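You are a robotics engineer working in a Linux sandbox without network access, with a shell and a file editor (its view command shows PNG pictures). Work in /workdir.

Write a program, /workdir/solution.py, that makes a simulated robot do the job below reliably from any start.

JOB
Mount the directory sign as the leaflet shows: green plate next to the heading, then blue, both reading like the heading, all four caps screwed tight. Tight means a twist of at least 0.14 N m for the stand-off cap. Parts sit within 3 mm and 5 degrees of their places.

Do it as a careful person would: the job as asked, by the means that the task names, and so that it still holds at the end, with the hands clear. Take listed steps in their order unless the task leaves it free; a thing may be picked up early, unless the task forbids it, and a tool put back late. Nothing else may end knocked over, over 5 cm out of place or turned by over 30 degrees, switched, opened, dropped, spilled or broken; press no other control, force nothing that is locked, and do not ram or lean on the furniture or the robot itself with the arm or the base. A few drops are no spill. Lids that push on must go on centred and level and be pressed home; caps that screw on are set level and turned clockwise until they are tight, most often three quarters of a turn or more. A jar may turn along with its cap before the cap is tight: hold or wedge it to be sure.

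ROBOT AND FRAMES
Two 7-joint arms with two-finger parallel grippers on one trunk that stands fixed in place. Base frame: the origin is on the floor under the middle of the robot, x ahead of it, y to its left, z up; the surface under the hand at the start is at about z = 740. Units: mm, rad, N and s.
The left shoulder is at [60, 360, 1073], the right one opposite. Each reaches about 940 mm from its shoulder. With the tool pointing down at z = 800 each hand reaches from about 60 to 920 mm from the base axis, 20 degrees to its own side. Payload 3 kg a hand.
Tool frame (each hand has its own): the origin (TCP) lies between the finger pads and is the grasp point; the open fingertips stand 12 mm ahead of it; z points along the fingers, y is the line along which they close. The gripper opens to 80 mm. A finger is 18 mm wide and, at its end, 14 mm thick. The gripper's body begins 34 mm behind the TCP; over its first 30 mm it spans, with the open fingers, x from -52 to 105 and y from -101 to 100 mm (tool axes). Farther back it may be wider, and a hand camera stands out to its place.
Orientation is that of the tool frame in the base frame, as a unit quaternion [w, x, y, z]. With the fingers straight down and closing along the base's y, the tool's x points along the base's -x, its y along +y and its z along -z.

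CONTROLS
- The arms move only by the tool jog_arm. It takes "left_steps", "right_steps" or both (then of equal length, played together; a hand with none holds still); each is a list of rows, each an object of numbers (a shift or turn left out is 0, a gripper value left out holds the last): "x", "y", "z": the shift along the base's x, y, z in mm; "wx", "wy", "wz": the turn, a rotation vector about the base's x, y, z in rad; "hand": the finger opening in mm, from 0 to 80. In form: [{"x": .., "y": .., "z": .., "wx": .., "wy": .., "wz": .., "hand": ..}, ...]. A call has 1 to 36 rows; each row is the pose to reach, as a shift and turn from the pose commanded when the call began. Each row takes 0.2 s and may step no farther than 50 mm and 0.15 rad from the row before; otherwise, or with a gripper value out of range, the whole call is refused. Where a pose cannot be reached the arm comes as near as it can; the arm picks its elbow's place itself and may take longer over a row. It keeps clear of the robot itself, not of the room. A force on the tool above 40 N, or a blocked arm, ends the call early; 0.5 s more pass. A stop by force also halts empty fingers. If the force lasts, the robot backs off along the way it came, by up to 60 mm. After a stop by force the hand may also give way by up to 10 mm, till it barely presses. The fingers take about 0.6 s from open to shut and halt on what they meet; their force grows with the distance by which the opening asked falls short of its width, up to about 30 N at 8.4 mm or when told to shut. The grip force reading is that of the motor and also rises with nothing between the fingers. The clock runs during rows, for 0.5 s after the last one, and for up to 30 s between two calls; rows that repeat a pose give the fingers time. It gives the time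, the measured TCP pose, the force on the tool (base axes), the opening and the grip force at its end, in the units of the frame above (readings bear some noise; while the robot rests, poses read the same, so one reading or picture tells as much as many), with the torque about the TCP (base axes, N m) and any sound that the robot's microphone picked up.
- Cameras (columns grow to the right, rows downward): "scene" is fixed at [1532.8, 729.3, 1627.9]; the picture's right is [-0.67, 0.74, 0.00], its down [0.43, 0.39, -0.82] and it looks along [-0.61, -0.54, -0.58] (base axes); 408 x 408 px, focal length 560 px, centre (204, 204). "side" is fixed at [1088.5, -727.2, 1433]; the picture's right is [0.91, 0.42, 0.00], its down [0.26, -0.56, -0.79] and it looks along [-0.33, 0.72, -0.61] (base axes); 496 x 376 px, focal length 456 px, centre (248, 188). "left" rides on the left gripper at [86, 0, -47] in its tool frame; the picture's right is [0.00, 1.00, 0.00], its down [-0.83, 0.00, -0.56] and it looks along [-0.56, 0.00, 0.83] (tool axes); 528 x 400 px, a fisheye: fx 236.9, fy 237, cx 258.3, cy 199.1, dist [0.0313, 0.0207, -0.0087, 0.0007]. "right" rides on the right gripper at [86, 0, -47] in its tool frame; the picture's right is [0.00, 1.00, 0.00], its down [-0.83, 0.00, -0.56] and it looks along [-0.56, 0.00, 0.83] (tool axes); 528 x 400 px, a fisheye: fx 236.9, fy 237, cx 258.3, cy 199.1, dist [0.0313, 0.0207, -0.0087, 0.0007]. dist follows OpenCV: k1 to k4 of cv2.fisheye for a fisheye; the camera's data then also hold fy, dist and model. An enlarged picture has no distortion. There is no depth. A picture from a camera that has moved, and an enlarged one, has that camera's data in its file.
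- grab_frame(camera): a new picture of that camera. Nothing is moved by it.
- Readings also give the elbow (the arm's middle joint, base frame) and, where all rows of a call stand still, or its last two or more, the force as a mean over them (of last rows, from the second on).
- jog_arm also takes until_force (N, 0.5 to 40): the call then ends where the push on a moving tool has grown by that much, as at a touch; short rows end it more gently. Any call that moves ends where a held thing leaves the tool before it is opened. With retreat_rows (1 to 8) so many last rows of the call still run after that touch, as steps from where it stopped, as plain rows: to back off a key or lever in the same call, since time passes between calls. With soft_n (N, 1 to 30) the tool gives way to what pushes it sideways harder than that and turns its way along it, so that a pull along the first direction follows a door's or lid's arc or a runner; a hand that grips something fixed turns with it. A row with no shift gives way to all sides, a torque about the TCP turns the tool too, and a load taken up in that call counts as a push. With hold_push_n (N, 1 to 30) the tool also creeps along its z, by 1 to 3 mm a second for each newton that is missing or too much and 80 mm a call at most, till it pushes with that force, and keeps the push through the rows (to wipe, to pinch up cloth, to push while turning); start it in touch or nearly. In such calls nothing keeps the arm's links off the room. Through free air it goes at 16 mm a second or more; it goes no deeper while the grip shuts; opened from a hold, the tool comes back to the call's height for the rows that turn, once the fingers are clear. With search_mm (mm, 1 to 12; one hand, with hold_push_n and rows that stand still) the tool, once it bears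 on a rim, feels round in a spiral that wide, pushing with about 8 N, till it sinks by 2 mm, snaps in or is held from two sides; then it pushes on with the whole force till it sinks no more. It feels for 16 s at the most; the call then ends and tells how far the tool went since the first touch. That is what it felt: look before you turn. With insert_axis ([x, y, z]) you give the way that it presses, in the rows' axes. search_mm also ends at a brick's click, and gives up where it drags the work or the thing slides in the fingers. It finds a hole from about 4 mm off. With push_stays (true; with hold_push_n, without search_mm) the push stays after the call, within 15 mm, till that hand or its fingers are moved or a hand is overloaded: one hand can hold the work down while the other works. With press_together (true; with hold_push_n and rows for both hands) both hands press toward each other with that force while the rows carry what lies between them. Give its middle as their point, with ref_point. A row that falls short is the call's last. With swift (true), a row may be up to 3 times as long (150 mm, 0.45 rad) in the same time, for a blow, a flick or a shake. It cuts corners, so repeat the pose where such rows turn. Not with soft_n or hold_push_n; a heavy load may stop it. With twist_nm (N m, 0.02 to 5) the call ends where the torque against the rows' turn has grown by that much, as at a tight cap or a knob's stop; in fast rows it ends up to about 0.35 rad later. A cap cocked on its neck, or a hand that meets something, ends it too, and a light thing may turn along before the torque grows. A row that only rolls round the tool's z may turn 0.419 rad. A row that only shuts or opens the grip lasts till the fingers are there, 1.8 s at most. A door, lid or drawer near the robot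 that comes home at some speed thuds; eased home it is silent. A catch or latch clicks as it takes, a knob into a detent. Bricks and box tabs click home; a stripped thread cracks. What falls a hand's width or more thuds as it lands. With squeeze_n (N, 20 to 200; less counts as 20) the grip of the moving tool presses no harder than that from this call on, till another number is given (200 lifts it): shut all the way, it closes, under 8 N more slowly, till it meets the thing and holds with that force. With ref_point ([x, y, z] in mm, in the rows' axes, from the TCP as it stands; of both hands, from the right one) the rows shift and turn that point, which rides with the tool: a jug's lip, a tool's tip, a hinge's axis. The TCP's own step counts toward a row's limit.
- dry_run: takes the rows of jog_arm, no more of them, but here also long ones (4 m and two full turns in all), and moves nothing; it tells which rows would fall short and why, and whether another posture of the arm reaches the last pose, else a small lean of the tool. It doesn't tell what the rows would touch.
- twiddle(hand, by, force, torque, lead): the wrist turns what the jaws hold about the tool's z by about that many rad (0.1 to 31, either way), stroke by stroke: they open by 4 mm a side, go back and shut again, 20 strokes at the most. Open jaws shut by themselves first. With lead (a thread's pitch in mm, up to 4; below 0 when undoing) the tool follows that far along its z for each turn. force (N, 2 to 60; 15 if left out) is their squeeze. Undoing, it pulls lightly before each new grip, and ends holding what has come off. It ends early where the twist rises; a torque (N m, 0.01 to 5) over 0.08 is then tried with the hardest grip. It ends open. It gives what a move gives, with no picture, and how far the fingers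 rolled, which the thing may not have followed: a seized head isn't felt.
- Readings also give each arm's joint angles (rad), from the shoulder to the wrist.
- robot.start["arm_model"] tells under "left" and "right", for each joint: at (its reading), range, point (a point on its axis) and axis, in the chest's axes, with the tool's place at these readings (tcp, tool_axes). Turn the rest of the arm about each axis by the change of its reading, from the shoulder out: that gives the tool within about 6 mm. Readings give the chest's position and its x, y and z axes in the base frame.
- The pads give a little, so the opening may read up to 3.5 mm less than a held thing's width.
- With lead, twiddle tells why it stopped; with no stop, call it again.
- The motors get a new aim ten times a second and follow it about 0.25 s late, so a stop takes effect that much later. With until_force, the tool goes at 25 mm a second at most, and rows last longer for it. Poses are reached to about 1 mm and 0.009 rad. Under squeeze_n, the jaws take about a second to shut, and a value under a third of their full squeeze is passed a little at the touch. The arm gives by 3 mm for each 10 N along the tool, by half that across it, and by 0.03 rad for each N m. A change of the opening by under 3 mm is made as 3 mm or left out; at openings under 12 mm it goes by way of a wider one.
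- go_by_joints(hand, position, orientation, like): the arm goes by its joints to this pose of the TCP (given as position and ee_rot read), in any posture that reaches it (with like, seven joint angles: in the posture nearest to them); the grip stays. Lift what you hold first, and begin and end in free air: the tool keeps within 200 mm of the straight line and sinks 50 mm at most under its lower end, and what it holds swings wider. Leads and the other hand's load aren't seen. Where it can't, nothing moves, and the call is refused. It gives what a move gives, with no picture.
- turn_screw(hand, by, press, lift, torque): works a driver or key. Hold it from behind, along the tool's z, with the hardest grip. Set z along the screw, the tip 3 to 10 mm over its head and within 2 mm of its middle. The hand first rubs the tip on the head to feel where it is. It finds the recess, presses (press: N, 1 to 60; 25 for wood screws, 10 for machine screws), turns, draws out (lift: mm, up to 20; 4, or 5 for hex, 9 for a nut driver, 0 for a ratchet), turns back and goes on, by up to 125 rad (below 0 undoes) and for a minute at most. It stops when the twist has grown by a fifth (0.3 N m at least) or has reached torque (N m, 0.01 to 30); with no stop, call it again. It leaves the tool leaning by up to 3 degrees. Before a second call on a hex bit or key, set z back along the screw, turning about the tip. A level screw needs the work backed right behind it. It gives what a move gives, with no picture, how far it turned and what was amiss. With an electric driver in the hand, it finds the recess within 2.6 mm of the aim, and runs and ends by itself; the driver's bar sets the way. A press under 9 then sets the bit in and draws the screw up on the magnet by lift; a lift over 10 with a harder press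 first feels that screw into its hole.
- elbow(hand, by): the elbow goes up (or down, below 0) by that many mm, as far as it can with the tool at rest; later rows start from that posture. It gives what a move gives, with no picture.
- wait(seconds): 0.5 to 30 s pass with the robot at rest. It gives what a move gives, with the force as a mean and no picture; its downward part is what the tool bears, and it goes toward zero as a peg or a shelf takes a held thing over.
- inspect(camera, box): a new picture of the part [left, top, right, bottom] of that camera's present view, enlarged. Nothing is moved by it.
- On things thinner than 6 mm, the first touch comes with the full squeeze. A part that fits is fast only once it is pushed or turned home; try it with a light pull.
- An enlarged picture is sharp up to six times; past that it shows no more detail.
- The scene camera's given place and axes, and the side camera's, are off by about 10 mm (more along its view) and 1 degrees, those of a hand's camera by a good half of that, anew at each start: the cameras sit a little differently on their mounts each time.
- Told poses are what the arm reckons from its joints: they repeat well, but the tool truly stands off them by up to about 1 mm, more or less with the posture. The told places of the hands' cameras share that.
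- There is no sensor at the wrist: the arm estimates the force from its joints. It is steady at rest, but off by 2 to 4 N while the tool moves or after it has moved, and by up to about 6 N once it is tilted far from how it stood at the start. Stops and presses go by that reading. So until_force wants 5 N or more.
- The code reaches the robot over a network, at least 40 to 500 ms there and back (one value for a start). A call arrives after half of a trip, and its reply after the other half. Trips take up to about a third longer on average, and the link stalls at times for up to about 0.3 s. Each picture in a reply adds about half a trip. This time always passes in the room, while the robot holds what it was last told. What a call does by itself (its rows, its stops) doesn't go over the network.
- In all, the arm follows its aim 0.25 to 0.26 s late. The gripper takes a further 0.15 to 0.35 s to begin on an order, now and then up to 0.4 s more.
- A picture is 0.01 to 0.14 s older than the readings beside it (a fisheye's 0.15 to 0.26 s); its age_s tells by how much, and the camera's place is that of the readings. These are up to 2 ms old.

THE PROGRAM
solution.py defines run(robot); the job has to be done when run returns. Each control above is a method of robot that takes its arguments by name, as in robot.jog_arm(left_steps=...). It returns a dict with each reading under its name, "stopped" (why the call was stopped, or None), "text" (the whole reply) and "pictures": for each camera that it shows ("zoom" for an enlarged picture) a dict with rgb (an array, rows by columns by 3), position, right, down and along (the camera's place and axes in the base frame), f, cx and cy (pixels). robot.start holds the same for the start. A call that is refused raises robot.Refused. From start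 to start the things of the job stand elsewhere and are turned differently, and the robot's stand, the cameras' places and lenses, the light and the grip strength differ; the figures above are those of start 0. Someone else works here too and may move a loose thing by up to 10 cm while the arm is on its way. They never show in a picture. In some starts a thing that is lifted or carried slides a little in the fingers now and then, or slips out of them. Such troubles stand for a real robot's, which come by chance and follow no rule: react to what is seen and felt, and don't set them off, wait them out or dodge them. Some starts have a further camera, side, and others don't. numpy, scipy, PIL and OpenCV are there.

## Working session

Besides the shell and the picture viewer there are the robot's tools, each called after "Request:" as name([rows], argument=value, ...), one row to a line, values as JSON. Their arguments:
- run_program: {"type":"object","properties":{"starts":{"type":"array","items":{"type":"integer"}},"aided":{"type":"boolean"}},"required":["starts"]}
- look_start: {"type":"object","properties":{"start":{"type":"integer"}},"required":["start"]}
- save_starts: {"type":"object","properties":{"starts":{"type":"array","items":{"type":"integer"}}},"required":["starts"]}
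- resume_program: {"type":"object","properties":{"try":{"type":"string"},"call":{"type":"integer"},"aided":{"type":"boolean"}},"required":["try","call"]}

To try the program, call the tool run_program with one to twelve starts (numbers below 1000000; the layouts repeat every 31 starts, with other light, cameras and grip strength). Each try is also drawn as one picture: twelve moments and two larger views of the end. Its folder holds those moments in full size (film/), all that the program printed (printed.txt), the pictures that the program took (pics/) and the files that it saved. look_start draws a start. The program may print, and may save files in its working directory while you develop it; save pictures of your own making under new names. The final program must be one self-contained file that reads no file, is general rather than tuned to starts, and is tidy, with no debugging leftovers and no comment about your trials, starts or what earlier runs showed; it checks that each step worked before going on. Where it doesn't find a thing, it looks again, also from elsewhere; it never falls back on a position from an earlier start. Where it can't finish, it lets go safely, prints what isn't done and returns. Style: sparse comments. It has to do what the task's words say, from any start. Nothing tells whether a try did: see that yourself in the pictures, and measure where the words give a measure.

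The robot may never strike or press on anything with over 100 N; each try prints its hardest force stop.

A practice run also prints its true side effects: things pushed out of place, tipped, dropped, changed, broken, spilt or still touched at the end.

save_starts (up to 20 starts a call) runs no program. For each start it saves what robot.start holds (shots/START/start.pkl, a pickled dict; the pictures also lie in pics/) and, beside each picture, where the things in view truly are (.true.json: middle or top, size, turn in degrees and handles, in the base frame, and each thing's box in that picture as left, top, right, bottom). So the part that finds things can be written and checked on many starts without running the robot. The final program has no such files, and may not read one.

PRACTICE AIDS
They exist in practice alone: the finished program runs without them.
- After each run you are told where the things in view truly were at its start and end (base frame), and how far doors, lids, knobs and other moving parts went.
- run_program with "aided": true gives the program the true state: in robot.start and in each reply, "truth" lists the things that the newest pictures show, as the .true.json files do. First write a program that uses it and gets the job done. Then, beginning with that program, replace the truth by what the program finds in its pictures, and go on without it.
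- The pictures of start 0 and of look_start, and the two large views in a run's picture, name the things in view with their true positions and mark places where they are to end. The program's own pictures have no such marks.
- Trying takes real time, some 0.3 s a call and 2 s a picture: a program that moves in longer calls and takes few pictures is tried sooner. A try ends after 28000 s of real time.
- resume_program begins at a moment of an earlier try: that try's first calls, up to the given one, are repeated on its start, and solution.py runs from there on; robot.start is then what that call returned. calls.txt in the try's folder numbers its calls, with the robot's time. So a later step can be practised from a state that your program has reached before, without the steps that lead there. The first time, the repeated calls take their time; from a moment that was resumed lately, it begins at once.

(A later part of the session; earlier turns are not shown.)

```bash
cd /workdir && cat src/p5_world.py src/p6_arm.py
```

```text
# ---------------------------------------------------------------- what is known of the table

DIRECTIONS = unit(np.delete(grid(*[(-1, 0, 1)] * 3), 13, 0))
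SLAB_WEIGHT = 5


def hull(frame, points):
    """Planes round some points; the greatest distance from a plane is at most that from their hull."""
    faces = DIRECTIONS @ frame[1].T
    return np.c_[faces, -(to_world(frame, points) @ faces.T).max(0)]


def cylinder_hull(centre, axis, radius, height):
    rims = [radius * level(a) + z * Z for a in np.arange(8) * np.pi / 4 for z in (-height / 2, height / 2)]
    return hull((centre, turn(swing(Z, axis))), rims)


def within(frame, points, half):
    return np.all(np.abs(to_local(frame, points)[..., :2]) < half[:2], -1)


def slab(top, half, thickness):
    return shifted(top, -thickness / 2 * Z), np.r_[half, thickness / 2]


class Obstacles:
    """Gives the room left round spheres. Slabs may be passed closely, so room to them counts several times."""

    def __init__(self, slabs, hulls):
        self.planes = np.array([hull(frame, corners(half)) for frame, half in slabs] + hulls, np.float32)
        self.planes = self.planes.reshape(-1, len(DIRECTIONS), 4)
        self.weights = np.array([SLAB_WEIGHT] * len(slabs) + [1] * len(hulls))

    def distances(self, points):
        return (self.planes @ np.c_[points, np.ones(len(points))].T.astype(np.float32)).max(1)

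    def room(self, spheres):
        to_table = SLAB_WEIGHT * (spheres[:, 2] - spheres[:, 3] - TABLE)
        return np.vstack([to_table, (self.distances(spheres[:, :3]) - spheres[:, 3]) * self.weights[:, None]]).min()


class World:
    def __init__(self):
        self.panel = self.leaflet = self.rack = None
        self.leaflet_margin = 25
        self.boards, self.parts = [], []
        self.plates = {}
        self.mounted = []
        self.filled = {BARREL: set(), CAP: set()}
        self.tight = set()
        self.lost_at, self.empty_spots = None, []

    def stud(self, index, z=STUD_TOP):
        return at_height(to_world(self.panel, STUDS[index]), z)

    def stud_floor(self, index):
        if list(PLATE_ROW)[index // 2] in self.mounted:
            return PLATE_TOP
        return BARREL_TOP if index in self.filled[BARREL] else PANEL_TOP

    def plate_seat(self, name):
        return compose(self.panel, flat_frame(0, PLATE_ROW[name], 0, BARREL_TOP + PLATE_HALF[2] - PANEL_TOP))

    def leaflet_face(self):
        middle = np.array([-LEAFLET_LEAN, 0, LEAFLET_HEIGHT]) / 2
        frame = compose(self.leaflet, (middle, turn(swing(Z, unit(middle)))))
        return frame, np.array([1, LEAFLET_HALF + 8, np.linalg.norm(middle)])

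    def sides(self):
        """How far the work's own space reaches to the right and to the left."""
        edges = [to_world(board, corners(np.r_[BOARD_HALF, 0]))[:, 1] for board in self.boards]
        edges = np.concatenate([*edges, self.panel[0][1] + np.array([-390, 390])])
        return edges.min() - 190, edges.max() + 190

    def posts(self):
        """Each stud with what shows of the things on it, as an upright cylinder: centre, radius and height."""
        sizes = [(CAP.radius, 43) if index in self.filled[CAP] else
                 (BARREL.radius + 1 if self.stud_floor(index) == BARREL_TOP else STUD_RADIUS, 33) for index in range(4)]
        return [(self.stud(index, PANEL_TOP + height / 2), radius, height) for index, (radius, height) in enumerate(sizes)]

    def slabs(self, skip=None):
        slabs = [slab(board, BOARD_HALF, BOARD_TOP - TABLE) for board in self.boards]
        if self.rack is not None:
            slabs += [slab(compose(self.rack, flat_frame(side * RAIL_SPAN, 0, 0, RAIL_TOP - BOARD_TOP)), RAIL_HALF, 12)
                      for side in (-1, 1)]
        if self.panel is not None and skip != "panel":
            slabs.append(slab(self.panel, PANEL_HALF, PANEL_TOP - TABLE))
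            slabs += [(self.plate_seat(name), PLATE_HALF) for name in self.mounted]
        return slabs + [(frame, PLATE_HALF) for name, frame in self.plates.items() if name != skip]

    def obstacles(self, skip=None):
        """All but skip, which is a part, a stud's index, a plate's name or the panel."""
        hulls = [cylinder_hull(p.centre, p.axis, p.kind.radius, p.kind.height) for p in self.parts if p is not skip]
        if self.panel is not None and skip != "panel":
            hulls += [cylinder_hull(centre, Z, radius, height)
                      for index, (centre, radius, height) in enumerate(self.posts()) if index != skip]
        if self.boards:
            hulls += [hull((0 * Z, np.eye(3)), grid((250, 1200), (y, 2 * y), (TABLE, TABLE + 270))) for y in self.sides()]
        if self.leaflet is not None:
            face, _ = self.leaflet_face()
            side = [[0, 0, 0], [-LEAFLET_LEAN, 0, LEAFLET_HEIGHT], [-LEAFLET_DEPTH, 0, 0]]
            points = to_world(self.leaflet, np.vstack([side + sign * LEAFLET_HALF * Y for sign in (-1, 1)]))
            hulls.append(hull(face, to_local(face, points)) - [0, 0, 0, self.leaflet_margin])
        return Obstacles(self.slabs(skip), hulls)

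    def floor(self, points):
        height = np.full(np.shape(points)[:-1], TABLE)
        for frame, half in self.slabs():
            height = np.where(within(frame, points, half), np.maximum(height, frame[0][2] + half[2]), height)
        return height

    def likelihood(self, points):
        """How likely it is that a blob there is a loose barrel or cap."""
        def on(frame, half):
            return within(frame, points, np.asarray(half))

        def near(spot, radius):
            return apart(points.T, spot).T < radius

        middle = np.mean([board[0] for board in self.boards] + [self.panel[0]], 0)
        right, left = self.sides()
        doubt = [(points[..., 0] < 310) | (points[..., 1] < right + 30) | (points[..., 1] > left - 30),
                 on(shifted(self.leaflet, -200 * self.leaflet[1][:, 0]), [204, LEAFLET_HALF + 4]),
                 0.7 * ~on((middle, np.eye(3)), [360, 480]), 0.6 * on(self.panel, PANEL_HALF),
                 0.85 * on(compose(self.panel, flat_frame(0, 76, 0, 0)), [75, 14])]
        doubt += [0.9 * on(frame, PLATE_HALF + 8) for frame in self.plates.values()]
        doubt += [0.8 * on(self.plate_seat(name), PLATE_HALF) for name in self.mounted]
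        if self.rack is not None:
            beyond = (points[..., 1] - self.rack[0][1]) * np.sign(self.rack[0][1] - self.panel[0][1]) > 0
            doubt.append(0.8 * (beyond | on(self.rack, BOARD_HALF + 6)))
        doubt += [near(self.stud(index), 9) for index in range(4)]
        doubt += [0.55 * near(corner, 17) for frame, half in self.slabs()
                  for corner in to_world(frame, corners(half * [1, 1, 0] - [4, 4, 0]))[::2]]
        likelihood = 1 - np.max(doubt, 0)
        for spot in self.empty_spots:
            likelihood *= 1 - 0.6 * near(spot, 14)
        if self.lost_at is not None:
            likelihood *= 1 + 3 * np.exp(-(apart(points.T, self.lost_at).T / 110) ** 2)
        return likelihood

    def free_spots(self):
        """Level places with room round them, on or between the boards."""
        middle = np.mean([board[0] for board in self.boards] or [self.panel[0]], 0)
        spots = np.vstack([at_height(middle, 0) + grid(np.arange(-165, 166, 15), np.arange(-405, 406, 15), [0])]
                          + [to_world(self.plate_seat(name), grid(range(-60, 61, 15), [0], [0])) for name in self.mounted])
        ring = np.array([20 * level(angle) for angle in np.arange(12) * np.pi / 6])
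        spots[:, 2] = self.floor(spots)
        even = (self.floor(spots[:, None] + ring) == spots[:, 2:]).all(1)
        spots = spots[even & ((spots[:, 2] < RAIL_TOP) | np.isclose(spots[:, 2], PLATE_TOP))]
        obstacles = self.obstacles()
        return spots[obstacles.distances(spots + 10 * Z)[obstacles.weights == 1].min(0) > 38]


# ---------------------------------------------------------------- the arms

UPPER_ARM, FOREARM, ELBOW_OFFSET, WRIST_OFFSET, WRIST_HEIGHT = 326.6, 392.8, 82.5, 88.0, 207.0
WRIST_NEAR, WRIST_REACH, UPRIGHT_REACH = 260.0, 716.0, 790.0
LINK_MARGIN = 14
SPIN_MIDDLE, SPIN_RANGE = 0.785, 2.862
HIGH = 1075.0
WAY_HEIGHTS = (805, 830, 870, 920, 990, HIGH)
SQUEEZE = 34
PLAY = 11
CAP_FLAT, RIPPLE = np.pi / 5, 0.08
YAWS = np.radians(range(-180, 180, 15))


def tool_axes(yaw):
    """Fingers down; at yaw 0 the camera is on the robot's side of them."""
    return turn(yaw * Z) @ np.diag([-1.0, 1.0, -1.0])


def hand_spheres(opening):
    finger = np.vstack([grid((-7, 0, 7), (3, 7, 12), (10, 2, -6), [3]), grid((-5, 5), (9, 14), [-18], [7]),
                        [[0, 18, -28, 13]]]) + [0, opening / 2, 0, 0]
    return np.vstack([finger, finger * [1, -1, 1, 1],
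                      grid((-22, 22), range(-92, 93, 23), (-44, -68, -92), [13]),
                      grid((-42, 55, 78, 100), (-8, 8), (-44, -66), [13]),
                      grid([0], [0], (-130, -170, -210, -250), [56])])


def placed_spheres(frame, spheres):
    return np.c_[to_world(frame, spheres[:, :3]), spheres[:, 3]]


class Link:
    """The robot and its latest readings."""

    def __init__(self, robot):
        self.robot, self.state = robot, robot.start

    def call(self, control, **arguments):
        try:
            reply = getattr(self.robot, control)(**arguments)
        except self.robot.Refused as refusal:
            raise Miss(f"{control} was refused: {refusal}") from refusal
        if "left_position" in reply:
            self.state = reply
        return reply


class Arm:
    def __init__(self, link, world, name):
        self.link, self.world, self.name = link, world, name
        self.side = 1 if name == "left" else -1
        self.shoulder = np.add(link.state["chest position"], link.state["arm_model"][name]["point"][0])
        self.sample_picture = link.state["pictures"][name]
        self.lens = relative(self.pose, told_frame(self.sample_picture))
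        self.mount, self.calibrated = np.zeros(6), False
        self.load, self.width = None, 0.0
        self.aim, self.setbacks = self.pose, []

    def reading(self, key):
        return np.array(self.link.state[f"{self.name}_{key}"], float)

    @property
    def pose(self):
        return self.reading("position"), Rotation.from_quat(np.roll(self.reading("ee_rot"), -1)).as_matrix()

    @property
    def opening(self):
        return float(self.reading("opening"))

    # Geometry

    def coordinates(self, pose):
        """Position, lean and a yaw that is counted on from the middle of the last joint's range."""
        lean = swing(-Z, pose[1][:, 2])
        yaw = heading(-(turn(-lean) @ pose[1])[:, 0])
        middle = self.middle_yaw(pose[0])
        return np.r_[pose[0], lean[:2], middle + wrap(yaw - middle)]

    def middle_yaw(self, point):
        return heading(point - self.shoulder) - self.side * SPIN_MIDDLE

    def posture(self, pose):
        """With the elbow up: the wrist's distance from the shoulder, the last joint's slack, the arm as spheres."""
        z = pose[1][:, 2]
        flange = pose[0] - WRIST_HEIGHT * z
        forearm = unit(unit(flange - self.shoulder) - 0.6 * Z)
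        for _ in range(4):
            out = unit(forearm - z * (forearm @ z))
            wrist = flange - WRIST_OFFSET * out
            span = np.linalg.norm(wrist - self.shoulder)
            along = (wrist - self.shoulder) / span
            up = unit(Z - along * along[2])
            run = np.clip((UPPER_ARM ** 2 - FOREARM ** 2 + span ** 2) / (2 * span), -UPPER_ARM, UPPER_ARM)
            rise = np.sqrt(UPPER_ARM ** 2 - run ** 2)
            slope = np.arctan2(rise, span - run) + np.arcsin(ELBOW_OFFSET / FOREARM)
            forearm = along * np.cos(slope) - up * np.sin(slope)
        spin = np.arctan2(np.cross(out, pose[1][:, 0]) @ z, -out @ pose[1][:, 0])
        slack = SPIN_RANGE - max(abs(wrap(spin + self.side * SPIN_MIDDLE)),
                                 abs(self.coordinates(pose)[5] - self.middle_yaw(pose[0])))
        if forearm @ z > 0.988 or out @ along < 0.3:
            slack = -1
        across, elbow = np.cross(z, out), self.shoulder + run * along + rise * up
        spheres = [[*(wrist - back * forearm + aside * across), radius] for back, aside, radius in
                   [(320, 0, 65), (240, 0, 65), (160, 0, 65), (80, 0, 62), (0, 0, 60),
                    (0, 80, 54), (0, -80, 54), (100, 70, 46), (100, -70, 46)]]
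        spheres += [[*(elbow + share * (end - elbow) + aside * across), radius] for end, share, aside, radius in
                    [(wrist, 0, 52, 59), (wrist, 0, -52, 59), (wrist, 0, 0, 59), (wrist, 0.2, 0, 60), (wrist, 0.4, 0, 54),
                     (self.shoulder, 0.2, 0, 56), (self.shoulder, 0.4, 0, 56)]]
        return span, slack, np.array(spheres), elbow

    def load_spheres(self):
        if self.load is None:
            return np.zeros((0, 4))
        if isinstance(self.load, Part):
            return np.array([[*self.load.centre, 13]])
        return placed_spheres(self.load[1], grid(np.linspace(-123, 123, 15), (-25, 0, 25), [0], [4]))

    def cost(self, pose, opening, obstacles):
        """0 for an easy pose, more for a cramped one, infinite for one that is out of reach or touches something."""
        span, slack, links, _ = self.posture(pose)
        before_trunk = pose[0][0] - 0.35 * max(-self.side * pose[0][1], 0)
        if not WRIST_NEAR < span < WRIST_REACH or slack < 0.25 or before_trunk < 300:
            return np.inf
        hand_room, link_room = obstacles.room(placed_spheres(pose, hand_spheres(opening))), obstacles.room(links)
        if hand_room < 2 or link_room < -LINK_MARGIN:
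            return np.inf
        strain = 25 * max(0.6 - slack, 0) + 0.05 * max(span - 670, 0) + 0.7 * max(span - 707, 0)
        return max(10 - min(hand_room, link_room), 0) + 2 * max(2 - link_room, 0) + strain

    def path(self, poses):
        frames = []
        stops = [self.coordinates(pose) for pose in poses]
        pace = 33 if self.load is None else 20
        for a, b in zip(stops, stops[1:]):
            count = int(max(np.linalg.norm((b - a)[:3]) / pace, np.linalg.norm((b - a)[3:]) / 0.115) + 0.95)
            frames += [(c[:3], turn([*c[3:5], 0]) @ tool_axes(c[5])) for c in np.linspace(a, b, count + 1)[1:]]
        return frames or [poses[-1]]

    def route(self, goal, opening):
        """The lowest free way to the goal: up, if need be out from the leaflet, across and down."""
        obstacles = self.world.obstacles()
        hand = np.vstack([hand_spheres(opening), self.load_spheres()])

        def margins(pose):
            span, slack, links, _ = self.posture(pose)
            room = obstacles.room(np.vstack([placed_spheres(pose, hand), links]))
            return np.array([room, WRIST_REACH + 1 - span, span + 10 - WRIST_NEAR, 20 * (slack - 0.2)])

        start = self.pose
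        least = np.minimum([10, 0, 0, 0], np.minimum(margins(start), np.maximum(margins(goal), [-LINK_MARGIN, -3, -3, -3])) - 1)
        out = 0 * X if self.world.leaflet is None else self.world.leaflet[1][:, 0]
        top = max(start[0][2], goal[0][2])
        ways = grid(WAY_HEIGHTS[self.load is None:], (0, 50, 110), (0, 1)) if out.any() else [(HIGH, 0, 1)]
        for height, stand_off, over in sorted(ways, key=lambda way: way[0] + 0.5 * way[1] + way[2]):
            ends = [(at_height(p, max(height, top if over else p[2])), R) for p, R in (start, goal)]
            between = [shifted(end, out * max(stand_off + 60 - (end[0] - self.world.leaflet[0]) @ out, 0))
                       for end in ends] if stand_off else []
            frames = self.path([start, ends[0], *between, ends[1], goal])
            if all((margins(frame) >= least).all() for frame in frames):
                return frames
        raise Unreachable(f"the {self.name} arm has no free way")

    # Moving

    def jog(self, steps, opening=None, closed_rows=0, **options):
        """Runs rows of shift and turn; gives whether the call was stopped."""
        rows = [dict(zip(("x", "y", "z", "wx", "wy", "wz"), map(float, step))) for step in steps]
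        if opening is not None:
            rows[closed_rows:] = [dict(row, hand=float(opening)) for row in rows[closed_rows:]]
        stopped = self.link.call("jog_arm", **{f"{self.name}_steps": rows}, **options)["stopped"]
        # Rows count from the commanded pose, round which the measured one scatters.
        aim = stepped(self.aim, steps[-1])
        share = 1 if stopped or mismatch(aim, self.pose) > 2.5 else 0.25
        self.aim = stepped(aim, share * step_between(aim, self.pose))
        if self.load is not None and (self.opening < self.width - 4 or "left the tool" in (stopped or "")):
            self.load, self.world.lost_at = None, self.pose[0]
            raise Miss("what was held has slipped out")
        return bool(stopped)

    def follow(self, frames, opening=None):
        """Ends with rows that stand still, so that the next picture is one of the arm at rest."""
        for first in range(0, len(frames), 24):
            steps = [step_between(self.aim, frame) for frame in frames[first:first + 24]]
            if self.jog(steps + 2 * steps[-1:], opening):
                self.give_up(frames[-1], "was stopped on its way")

    def glide(self, goal, pace=20, **options):
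        """Goes straight; gives whether the call was stopped."""
        step = step_between(self.aim, goal)
        count = int(max(np.linalg.norm(step[:3]) / pace, np.linalg.norm(step[3:]) / 0.1)) + 1
        return self.jog(np.linspace(0 * step, step, min(count, 36) + 1)[1:], **options)

    def travel(self, goal, opening=None):
        self.follow(self.route(goal, max(self.opening, opening or 0)), opening)
        if np.linalg.norm(self.reading("elbow") - self.posture(self.pose)[3]) > 70:
            self.link.call("elbow", hand=self.name, by=200)
        if mismatch(self.pose, goal) > 8:
            self.give_up(goal, "fell short of its goal")

    def give_up(self, goal, why):
        self.setbacks.append(goal)
        raise Miss(f"the {self.name} arm {why}")

    def lower(self, goal):
        """Goes gently to the goal or to a touch; gives how far it stayed short."""
        self.glide(goal, pace=5, until_force=7)
        return np.linalg.norm(goal[0] - self.pose[0])

    def rise(self, by=40):
        self.glide(shifted(self.aim, by * Z))

    def park(self):
        home = np.array([420, self.side * 450, HIGH + 15]), tool_axes(0)
        if np.linalg.norm(home[0] - self.pose[0]) > 10:
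            self.travel(home)

    def grip(self, width, give=3.5):
        self.jog([np.zeros(6)], 0, squeeze_n=SQUEEZE)
        self.width = self.opening
        if not width - give < self.width < width + 2.5:
            self.release(width + 12)
            raise Miss("the fingers did not close on the thing as expected")

    def release(self, opening):
        self.load = None
        self.jog([np.zeros(6)], opening)

    def roll(self, angle, sink=0.0, **options):
        """Turns the tool about its own axis, clockwise from above if the angle is positive; gives how far it went."""
        before = self.coordinates(self.pose)[5]
        step = np.r_[-sink * Z, angle * self.pose[1][:, 2]]
        self.jog(np.linspace(0 * step, step, int(abs(angle) / 0.4) + 2)[1:], **options)
        return before - self.coordinates(self.pose)[5]

    def slips_round(self):
        """Turns slowly on a gripped cap; gives whether it held, so that the fingers rode over two of its flats."""
        openings = []
        for _ in range(12):
            self.roll(CAP_FLAT / 6)
            openings.append(self.opening)
        first, second = np.fft.rfft(np.reshape(openings, (2, 6)))[:, 1] / 3
        return (first * second.conjugate()).real > RIPPLE ** 2

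    # Looking

    def camera(self, pose):
        return Camera(self.sample_picture, compose(pose, self.lens), pose, self.opening, self.mount)

    def has_in_view(self, pose, point):
        camera = self.camera(pose)
        camera.blockers = [self.world.leaflet_face()]
        return camera.sees(point + 14 * DIRECTIONS, 30).all() and abs(camera.pixels(point)[0] - camera.middle[0]) < 150

    def frame(self):
        picture = self.link.call("grab_frame", camera=self.name)["pictures"][self.name]
        return View(picture, self.pose, self.opening, self.mount)

    def zoom(self, points, margin):
        camera = self.camera(self.pose)
        q = camera.pixels((np.reshape(points, (-1, 1, 3)) + margin * DIRECTIONS).reshape(-1, 3))
        half = np.clip(np.ptp(q, axis=0).max() / 2, 44, 150)
        middle = np.clip((q.min(0) + q.max(0)) / 2, half, camera.size - half)
        box = [int(v) for v in np.r_[middle - half, middle + half]]
        picture = self.link.call("inspect", camera=self.name, box=box)["pictures"]["zoom"]
        return View(picture, self.pose, self.opening, self.mount)
```

```bash
cd /workdir && cat src/p7_plan.py
```

```text
# ---------------------------------------------------------------- planning

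GRIP_HEIGHT = 15.3
PITCHES = (0, 0.2, -0.2, -0.35, 0.4, 0.5, 0.6, 0.7, 0.77, 0.85)
PANEL_GYRATION = 21000.0


@dataclass
class Grasp:
    arm: Arm
    pose: tuple
    width: float
    opening: float
    cost: float
    give: float = 3.5
    slide: np.ndarray = 0


def backed_off(pose, distance):
    """The pose drawn upward within the plane between the fingers."""
    across = pose[1][:, 1]
    return shifted(pose, distance * unit(Z - across * across[2]))


def approach_cost(arm, pose, opening, obstacles):
    worst = 0
    for distance in (0, 15, 45):
        worst = max(worst, arm.cost(backed_off(pose, distance), opening, obstacles))
        if worst == np.inf:
            return worst
    for failed in arm.setbacks:
        off, alike = apart(failed[0], pose[0]), (failed[1] * pose[1]).sum(0)
        worst += 25 * (off < 20) * (1 + (alike[0] > 0.9)) + 45 * (off < 3 and abs(alike[1]) > 0.97)
    return worst + 0.5 * abs(arm.coordinates(pose)[5] - arm.coordinates(arm.pose)[5])


def part_grasps(arm, part, pitches):
    """The ways to take a part, best first. At pitch 0 a standing part is taken along its axis."""
    if apart(part.centre, arm.shoulder) > UPRIGHT_REACH + 110:
        return []
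    kind, obstacles = part.kind, arm.world.obstacles(part)
    if abs(part.axis[2]) > 0.7:
        up, lift = part.axis * np.sign(part.axis[2]), GRIP_HEIGHT - kind.height / 2
        holds = [(turn(swing(Z, up)) @ tool_axes(yaw), 2 * kind.radius) for yaw in YAWS]
    else:
        up, lift = Z, GRIP_HEIGHT - kind.radius
        holds = [(tool_axes(heading(part.axis) + k * np.pi / 2), (2 * kind.radius, kind.height)[k % 2]) for k in range(4)]
    grasps = []
    for higher, play in (0, PLAY), (3.5, PLAY / 2):
        for (axes, width), pitch in product(holds, pitches):
            point = part.centre + (lift + higher + 2.2 * abs(pitch) ** 0.5) * up - 3.5 * np.sin(pitch) * axes[:, 0]
            pose = point, axes @ turn(pitch * Y)
            cost = approach_cost(arm, pose, width + play, obstacles) + 6 * abs(pitch) + 15 * abs(axes[2, 1]) + 5 * higher
            if cost < np.inf:
                grasps.append(Grasp(arm, pose, width, width + play, cost))
        if len(grasps) >= len(pitches):
            break
    return sorted(grasps, key=lambda grasp: grasp.cost)


def makeshift_grasps(arm, part):
    """Ways to pinch a hemmed-in part askew or off its middle, and to slide it clear before it is lifted."""
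    if apart(part.centre, arm.shoulder) > UPRIGHT_REACH + 60:
        return []
    kind, obstacles, grasps = part.kind, arm.world.obstacles(part), []
    heights = (0.5, 4, 6.5) if abs(part.axis[2]) > 0.7 else (0.5, 4)
    for yaw, pitch, aside, higher in product(YAWS, (0, -0.3, 0.3), (-6.5, -3.5, 0, 3.5, 6.5), heights):
        axes = tool_axes(yaw)
        along = min(abs(axes[:, 1] @ part.axis), 1)
        width = kind.height * along + 2 * kind.radius * np.sqrt(1 - along ** 2)
        point = part.centre + (GRIP_HEIGHT - part.half_height + higher + 3 * abs(pitch)) * Z + aside * axes[:, 0]
        pose, slide = (point, axes @ turn(pitch * Y)), 1.3 * aside * axes[:, 0]
        cost = approach_cost(arm, pose, width + PLAY / 2, obstacles)
        if cost < np.inf and arm.cost(shifted(pose, slide), width, obstacles) < np.inf:
            cost += 30 + 20 * abs(pitch) + abs(aside) + 2 * higher + 25 * along * (1 - along ** 2)
            grasps.append(Grasp(arm, pose, width, width + PLAY / 2, cost, width - CAP.height + 3.5, slide))
    return sorted(grasps, key=lambda grasp: grasp.cost)


def landing(held):
    """How a held part is set down as upright as the hand allows: its tilt, and the tool's pose over the spot."""
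    kind, hand, options = held.kind, hand_spheres(2 * held.kind.radius + PLAY), []
    for axis in (held.axis, -held.axis) if kind is BARREL else (held.axis,):
        righting = swing(tool_axes(0) @ axis, Z)
        for share in np.linspace(0, 1, int(np.linalg.norm(righting) / 0.04) + 2):
            axes = turn(share * righting) @ tool_axes(0)
            part = Part(kind, axes @ held.centre, axes @ axis)
            origin = (part.half_height + 1.5) * Z - part.centre
            if (hand[:, :3] @ axes[2] - hand[:, 3]).min() + origin[2] > 1:
                options.append((part.tilt, (origin, axes)))
    if not options:
        raise Miss(f"the {kind.name} sits too deep between the fingers")
    best = min(options, key=lambda option: option[0])
    stands_up = best[0] < np.arctan2(kind.radius, kind.height / 2) - 0.14
    return best if stands_up else min(options, key=lambda option: abs(option[0] - np.pi / 2))


def set_down_pose(arm, held, takers, near):
    """A pose that sets the held part on a free spot from which one of the takers can lift it upright."""
    tilt, inner = landing(held)
    kind, obstacles, found = held.kind, arm.world.obstacles(), []

    def detour(spot):
        return apart(spot, near) + 300 * (spot[2] != BOARD_TOP)

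    for spot in sorted(arm.world.free_spots(), key=detour):
        nearby = [taker for taker in takers if apart(spot, taker.shoulder) < UPRIGHT_REACH - 15]
        if not nearby or apart(spot, arm.shoulder) > UPRIGHT_REACH:
            continue
        poses = [compose((spot, turn(yaw * Z)), inner) for yaw in YAWS]
        # A part that will still lie is best righted next if it lies across the arm's reach.
        outward = unit(at_height(spot - arm.shoulder, 0)) * (tilt > 1.2)
        costs = [approach_cost(arm, pose, 2 * kind.radius + PLAY, obstacles) + 15 * abs(pose[1] @ held.axis @ outward)
                 for pose in poses]
        if min(costs) < np.inf:
            again = [grasp.cost for taker in nearby
                     for grasp in part_grasps(taker, Part(kind, spot + kind.height / 2 * Z, Z), [0])[:6]]
            if len(again) >= 6:
                found.append((min(costs) + np.mean(again) + 0.03 * detour(spot), poses[np.argmin(costs)]))
        if len(found) == 40 or sum(cost < 25 for cost, _ in found) == 10:
            break
    return min(found, key=lambda option: option[0])[1] if found else None


def turning_range(arm, index):
    """The longest run of yaws through which the hand is free to turn over a stud."""
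    world = arm.world
    point, obstacles = world.stud(index, world.stud_floor(index) + GRIP_HEIGHT), world.obstacles(index)
    if apart(point, arm.shoulder) > UPRIGHT_REACH:
        return []
    yaws = arm.middle_yaw(point) + np.linspace(-2.25, 2.25, 19)
    runs = groupby(yaws, lambda yaw: arm.cost((point, tool_axes(yaw)), 2 * CAP.radius + PLAY, obstacles) < 8)
    return max((list(run) for free, run in runs if free), key=len, default=[])


def stud_workers(arms, index):
    return [arm for arm in arms if len(turning_range(arm, index)) > 5]


def plate_grasp(arms, name):
    """The best way to take a plate across its width that also brings it to its seat."""
    world, grasps = arms[0].world, []
    obstacles, width = world.obstacles(name), 2 * PLATE_HALF[1]
    for arm, end, offset, lift in product(arms, (0, np.pi), (22, 34, 46), (0, 6, 11.7)):
        inner = compose(flat_frame(0, 0, end, lift), (-offset * X, tool_axes(0)))
        pose = compose(world.plates[name], inner)
        cost = approach_cost(arm, pose, width + 16, obstacles) + 0.1 * offset + 2 * lift
        if cost < np.inf:
            cost += approach_cost(arm, compose(world.plate_seat(name), inner), width + 7, obstacles)
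            grasps.append(Grasp(arm, pose, width, width + 16, cost))
    if not grasps:
        raise Miss(f"there is no way to take the {name} plate")
    best = min(grasps, key=lambda grasp: grasp.cost)
    return best if best.cost < np.inf else None


def within_reach(arms, place):
    """Whether the work at a place, which is a stud's index or a plate's name, can be done."""
    return bool(plate_grasp(arms, place) if place in PLATE_ROW else stud_workers(arms, place))


def flat(points):
    return np.asarray(points)[..., :2] @ [1, 1j]


def trail(centre, turned, stud, step):
    """The panel's centre and turn, as complex numbers, after it has trailed behind a stud for a short step."""
    lever = -stud * turned
    spin = np.exp(-1j * (lever.conjugate() * step).imag / (np.abs(lever) ** 2 + PANEL_GYRATION))
    return centre + step + lever * (spin - 1), turned * spin


def stud_pull(arms, index, shift):
    """The arm and its grasp for pulling the panel by a stud, or None."""
    world, grasps = arms[0].world, []
    obstacles = world.obstacles(index)
    for arm, yaw, pitch in product(arms, YAWS, (0, -0.3, 0.3)):
        point = world.stud(index, max(STUD_TOP - 8, world.stud_floor(index) + 14.5 + 7 * abs(pitch)))
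        if apart(point, arm.shoulder) < UPRIGHT_REACH:
            pose = point, tool_axes(yaw) @ turn(pitch * Y)
            cost = sum(approach_cost(arm, shifted(pose, k * shift), 18, obstacles) for k in (0, 1))
            cost += 30 * abs(pitch) + 6 * abs(np.cos(yaw - heading(shift)))
            grasps.append(Grasp(arm, pose, 2 * STUD_RADIUS, 18, cost))
    return min((grasp for grasp in grasps if grasp.cost < np.inf), key=lambda grasp: grasp.cost, default=None)


def plan_drag(arms, places, crowded):
    """The first of a few pulls that bring the places within reach, the first above all, and free the crowded parts."""
    world = arms[0].world
    studs, rim = flat(STUDS)[:, None], flat(border(PANEL_HALF)[::4])[:, None]
    plate_arm = min(arms, key=lambda arm: sum(apart(plate[0], arm.shoulder) for plate in world.plates.values()))
    part_arm = min(arms, key=lambda arm: sum(apart(part.centre, arm.shoulder) for part in world.parts))
    distances = world.obstacles("panel").distances(CHART.reshape(-1, 3) + (TABLE + 4) * Z)
    room = distances.min(0).reshape(CHART.shape[:2]).T.copy()

    def clearance(centre, turned):
        cells = (centre + rim * turned - flat(CHART[0, 0])) / CELL
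        return sample(room, np.dstack([cells.real, cells.imag])).min((0, 2))

    def overreach(points, some=arms):
        return np.min([np.abs(points - flat(arm.shoulder)) for arm in some], 0) - UPRIGHT_REACH

    def awkwardness(tips):
        from_leaflet = ((tips - flat(world.leaflet[0])) / flat(world.leaflet[1][:, 0])).real
        over = dict(enumerate(np.maximum(overreach(tips), 74 - from_leaflet)))
        over.update(zip(PLATE_ROW, overreach((tips[::2] + tips[1::2]) / 2, [plate_arm])))
        over = np.array([over[place] for place in places])
        weights = np.r_[90, 22 * 0.9 ** np.arange(len(places) - 1)]
        return (weights @ (np.clip(1 + over / 16, 0, 1) + (over > -3)) + 2 * np.maximum(over[0], 0)
                + 6 * (overreach(tips, [part_arm]) > -8).sum(0))

    # A row of the search holds the centre, the turn, the effort so far, and the first pull's stud and shift.
    beam, plans = np.array([[flat(world.panel[0]), flat(world.panel[1][:, 0]), 0, 0, 0]]), []
    pulls = grid(sorted(set(range(4)) - world.filled[CAP]), YAWS)
    for depth in range(4):
        rows = np.repeat(beam, len(pulls), 0)
        index, angle = np.tile(pulls, (len(beam), 1)).T
        stud, step, found = studs[index.astype(int), 0], 10 * np.exp(1j * angle), []
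        start, least = rows[:, 0] + stud * rows[:, 1], np.minimum(clearance(*rows.T[:2]) - 0.3, 5)
        free = np.ones(len(rows), bool)
        for count in range(1, 15):
            rows[:, 0], rows[:, 1] = trail(rows[:, 0], rows[:, 1], stud, step)
            rows[:, 2] += 1 + 15 * (count == 1)
            if depth == 0:
                rows[:, 3], rows[:, 4] = index, count * step
            free &= np.any([overreach(np.array([start, start + count * step]), [arm]).max(0) < 0 for arm in arms], 0)
            free[free] = clearance(*rows[free].T[:2]) > least[free]
            found.append(rows[free])
        found = np.vstack(found)
        costs = awkwardness(found[:, 0] + studs * found[:, 1]) + found[:, 2].real
        for part in crowded:
            costs += 3 * np.maximum(40 - np.abs(found[:, 0] + rim * found[:, 1] - flat(part.centre)).min(0), 0)
        found, costs = found[costs.argsort()], np.sort(costs)
        cells = np.rint([found[:, 0].real / 14, found[:, 0].imag / 14, np.angle(found[:, 1]) / 0.07])
        best = np.sort(np.unique(cells, axis=1, return_index=True)[1])[:1200]
        beam, plans = found[best], plans + list(zip(costs[best], found[best]))
    for _, row in sorted(plans, key=lambda plan: plan[0])[:40]:
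        index, shift = int(row[3].real), np.array([row[4].real, row[4].imag, 0])
        grasp = stud_pull(arms, index, shift)
        if grasp:
            return grasp, index, shift
    raise Miss("the panel cannot be drawn")


def lookouts(arm, point, height):
    """Poses at a height from which the hand's camera sees a point, with their costs."""
    obstacles, homeward = arm.world.obstacles(), unit(at_height(arm.shoulder - point, 0))
    for back, out in sorted(product((0, 40, 80, 120, 160), (0, 50, 100)), key=sum):
        place = at_height(point, height) + back * homeward + out * arm.world.leaflet[1][:, 0]
        if apart(place, arm.shoulder) < UPRIGHT_REACH - 10:
            poses = [(place, tool_axes(yaw)) for yaw in arm.middle_yaw(place) + np.linspace(-2.2, 2.2, 17)]
            costs = [approach_cost(arm, pose, arm.opening, obstacles) + 0.05 * (back + out) for pose in poses]
            found = [(cost, pose) for cost, pose in zip(costs, poses) if cost < 18 and arm.has_in_view(pose, point)]
            if len(found) > 2:
                return found
    return []
```

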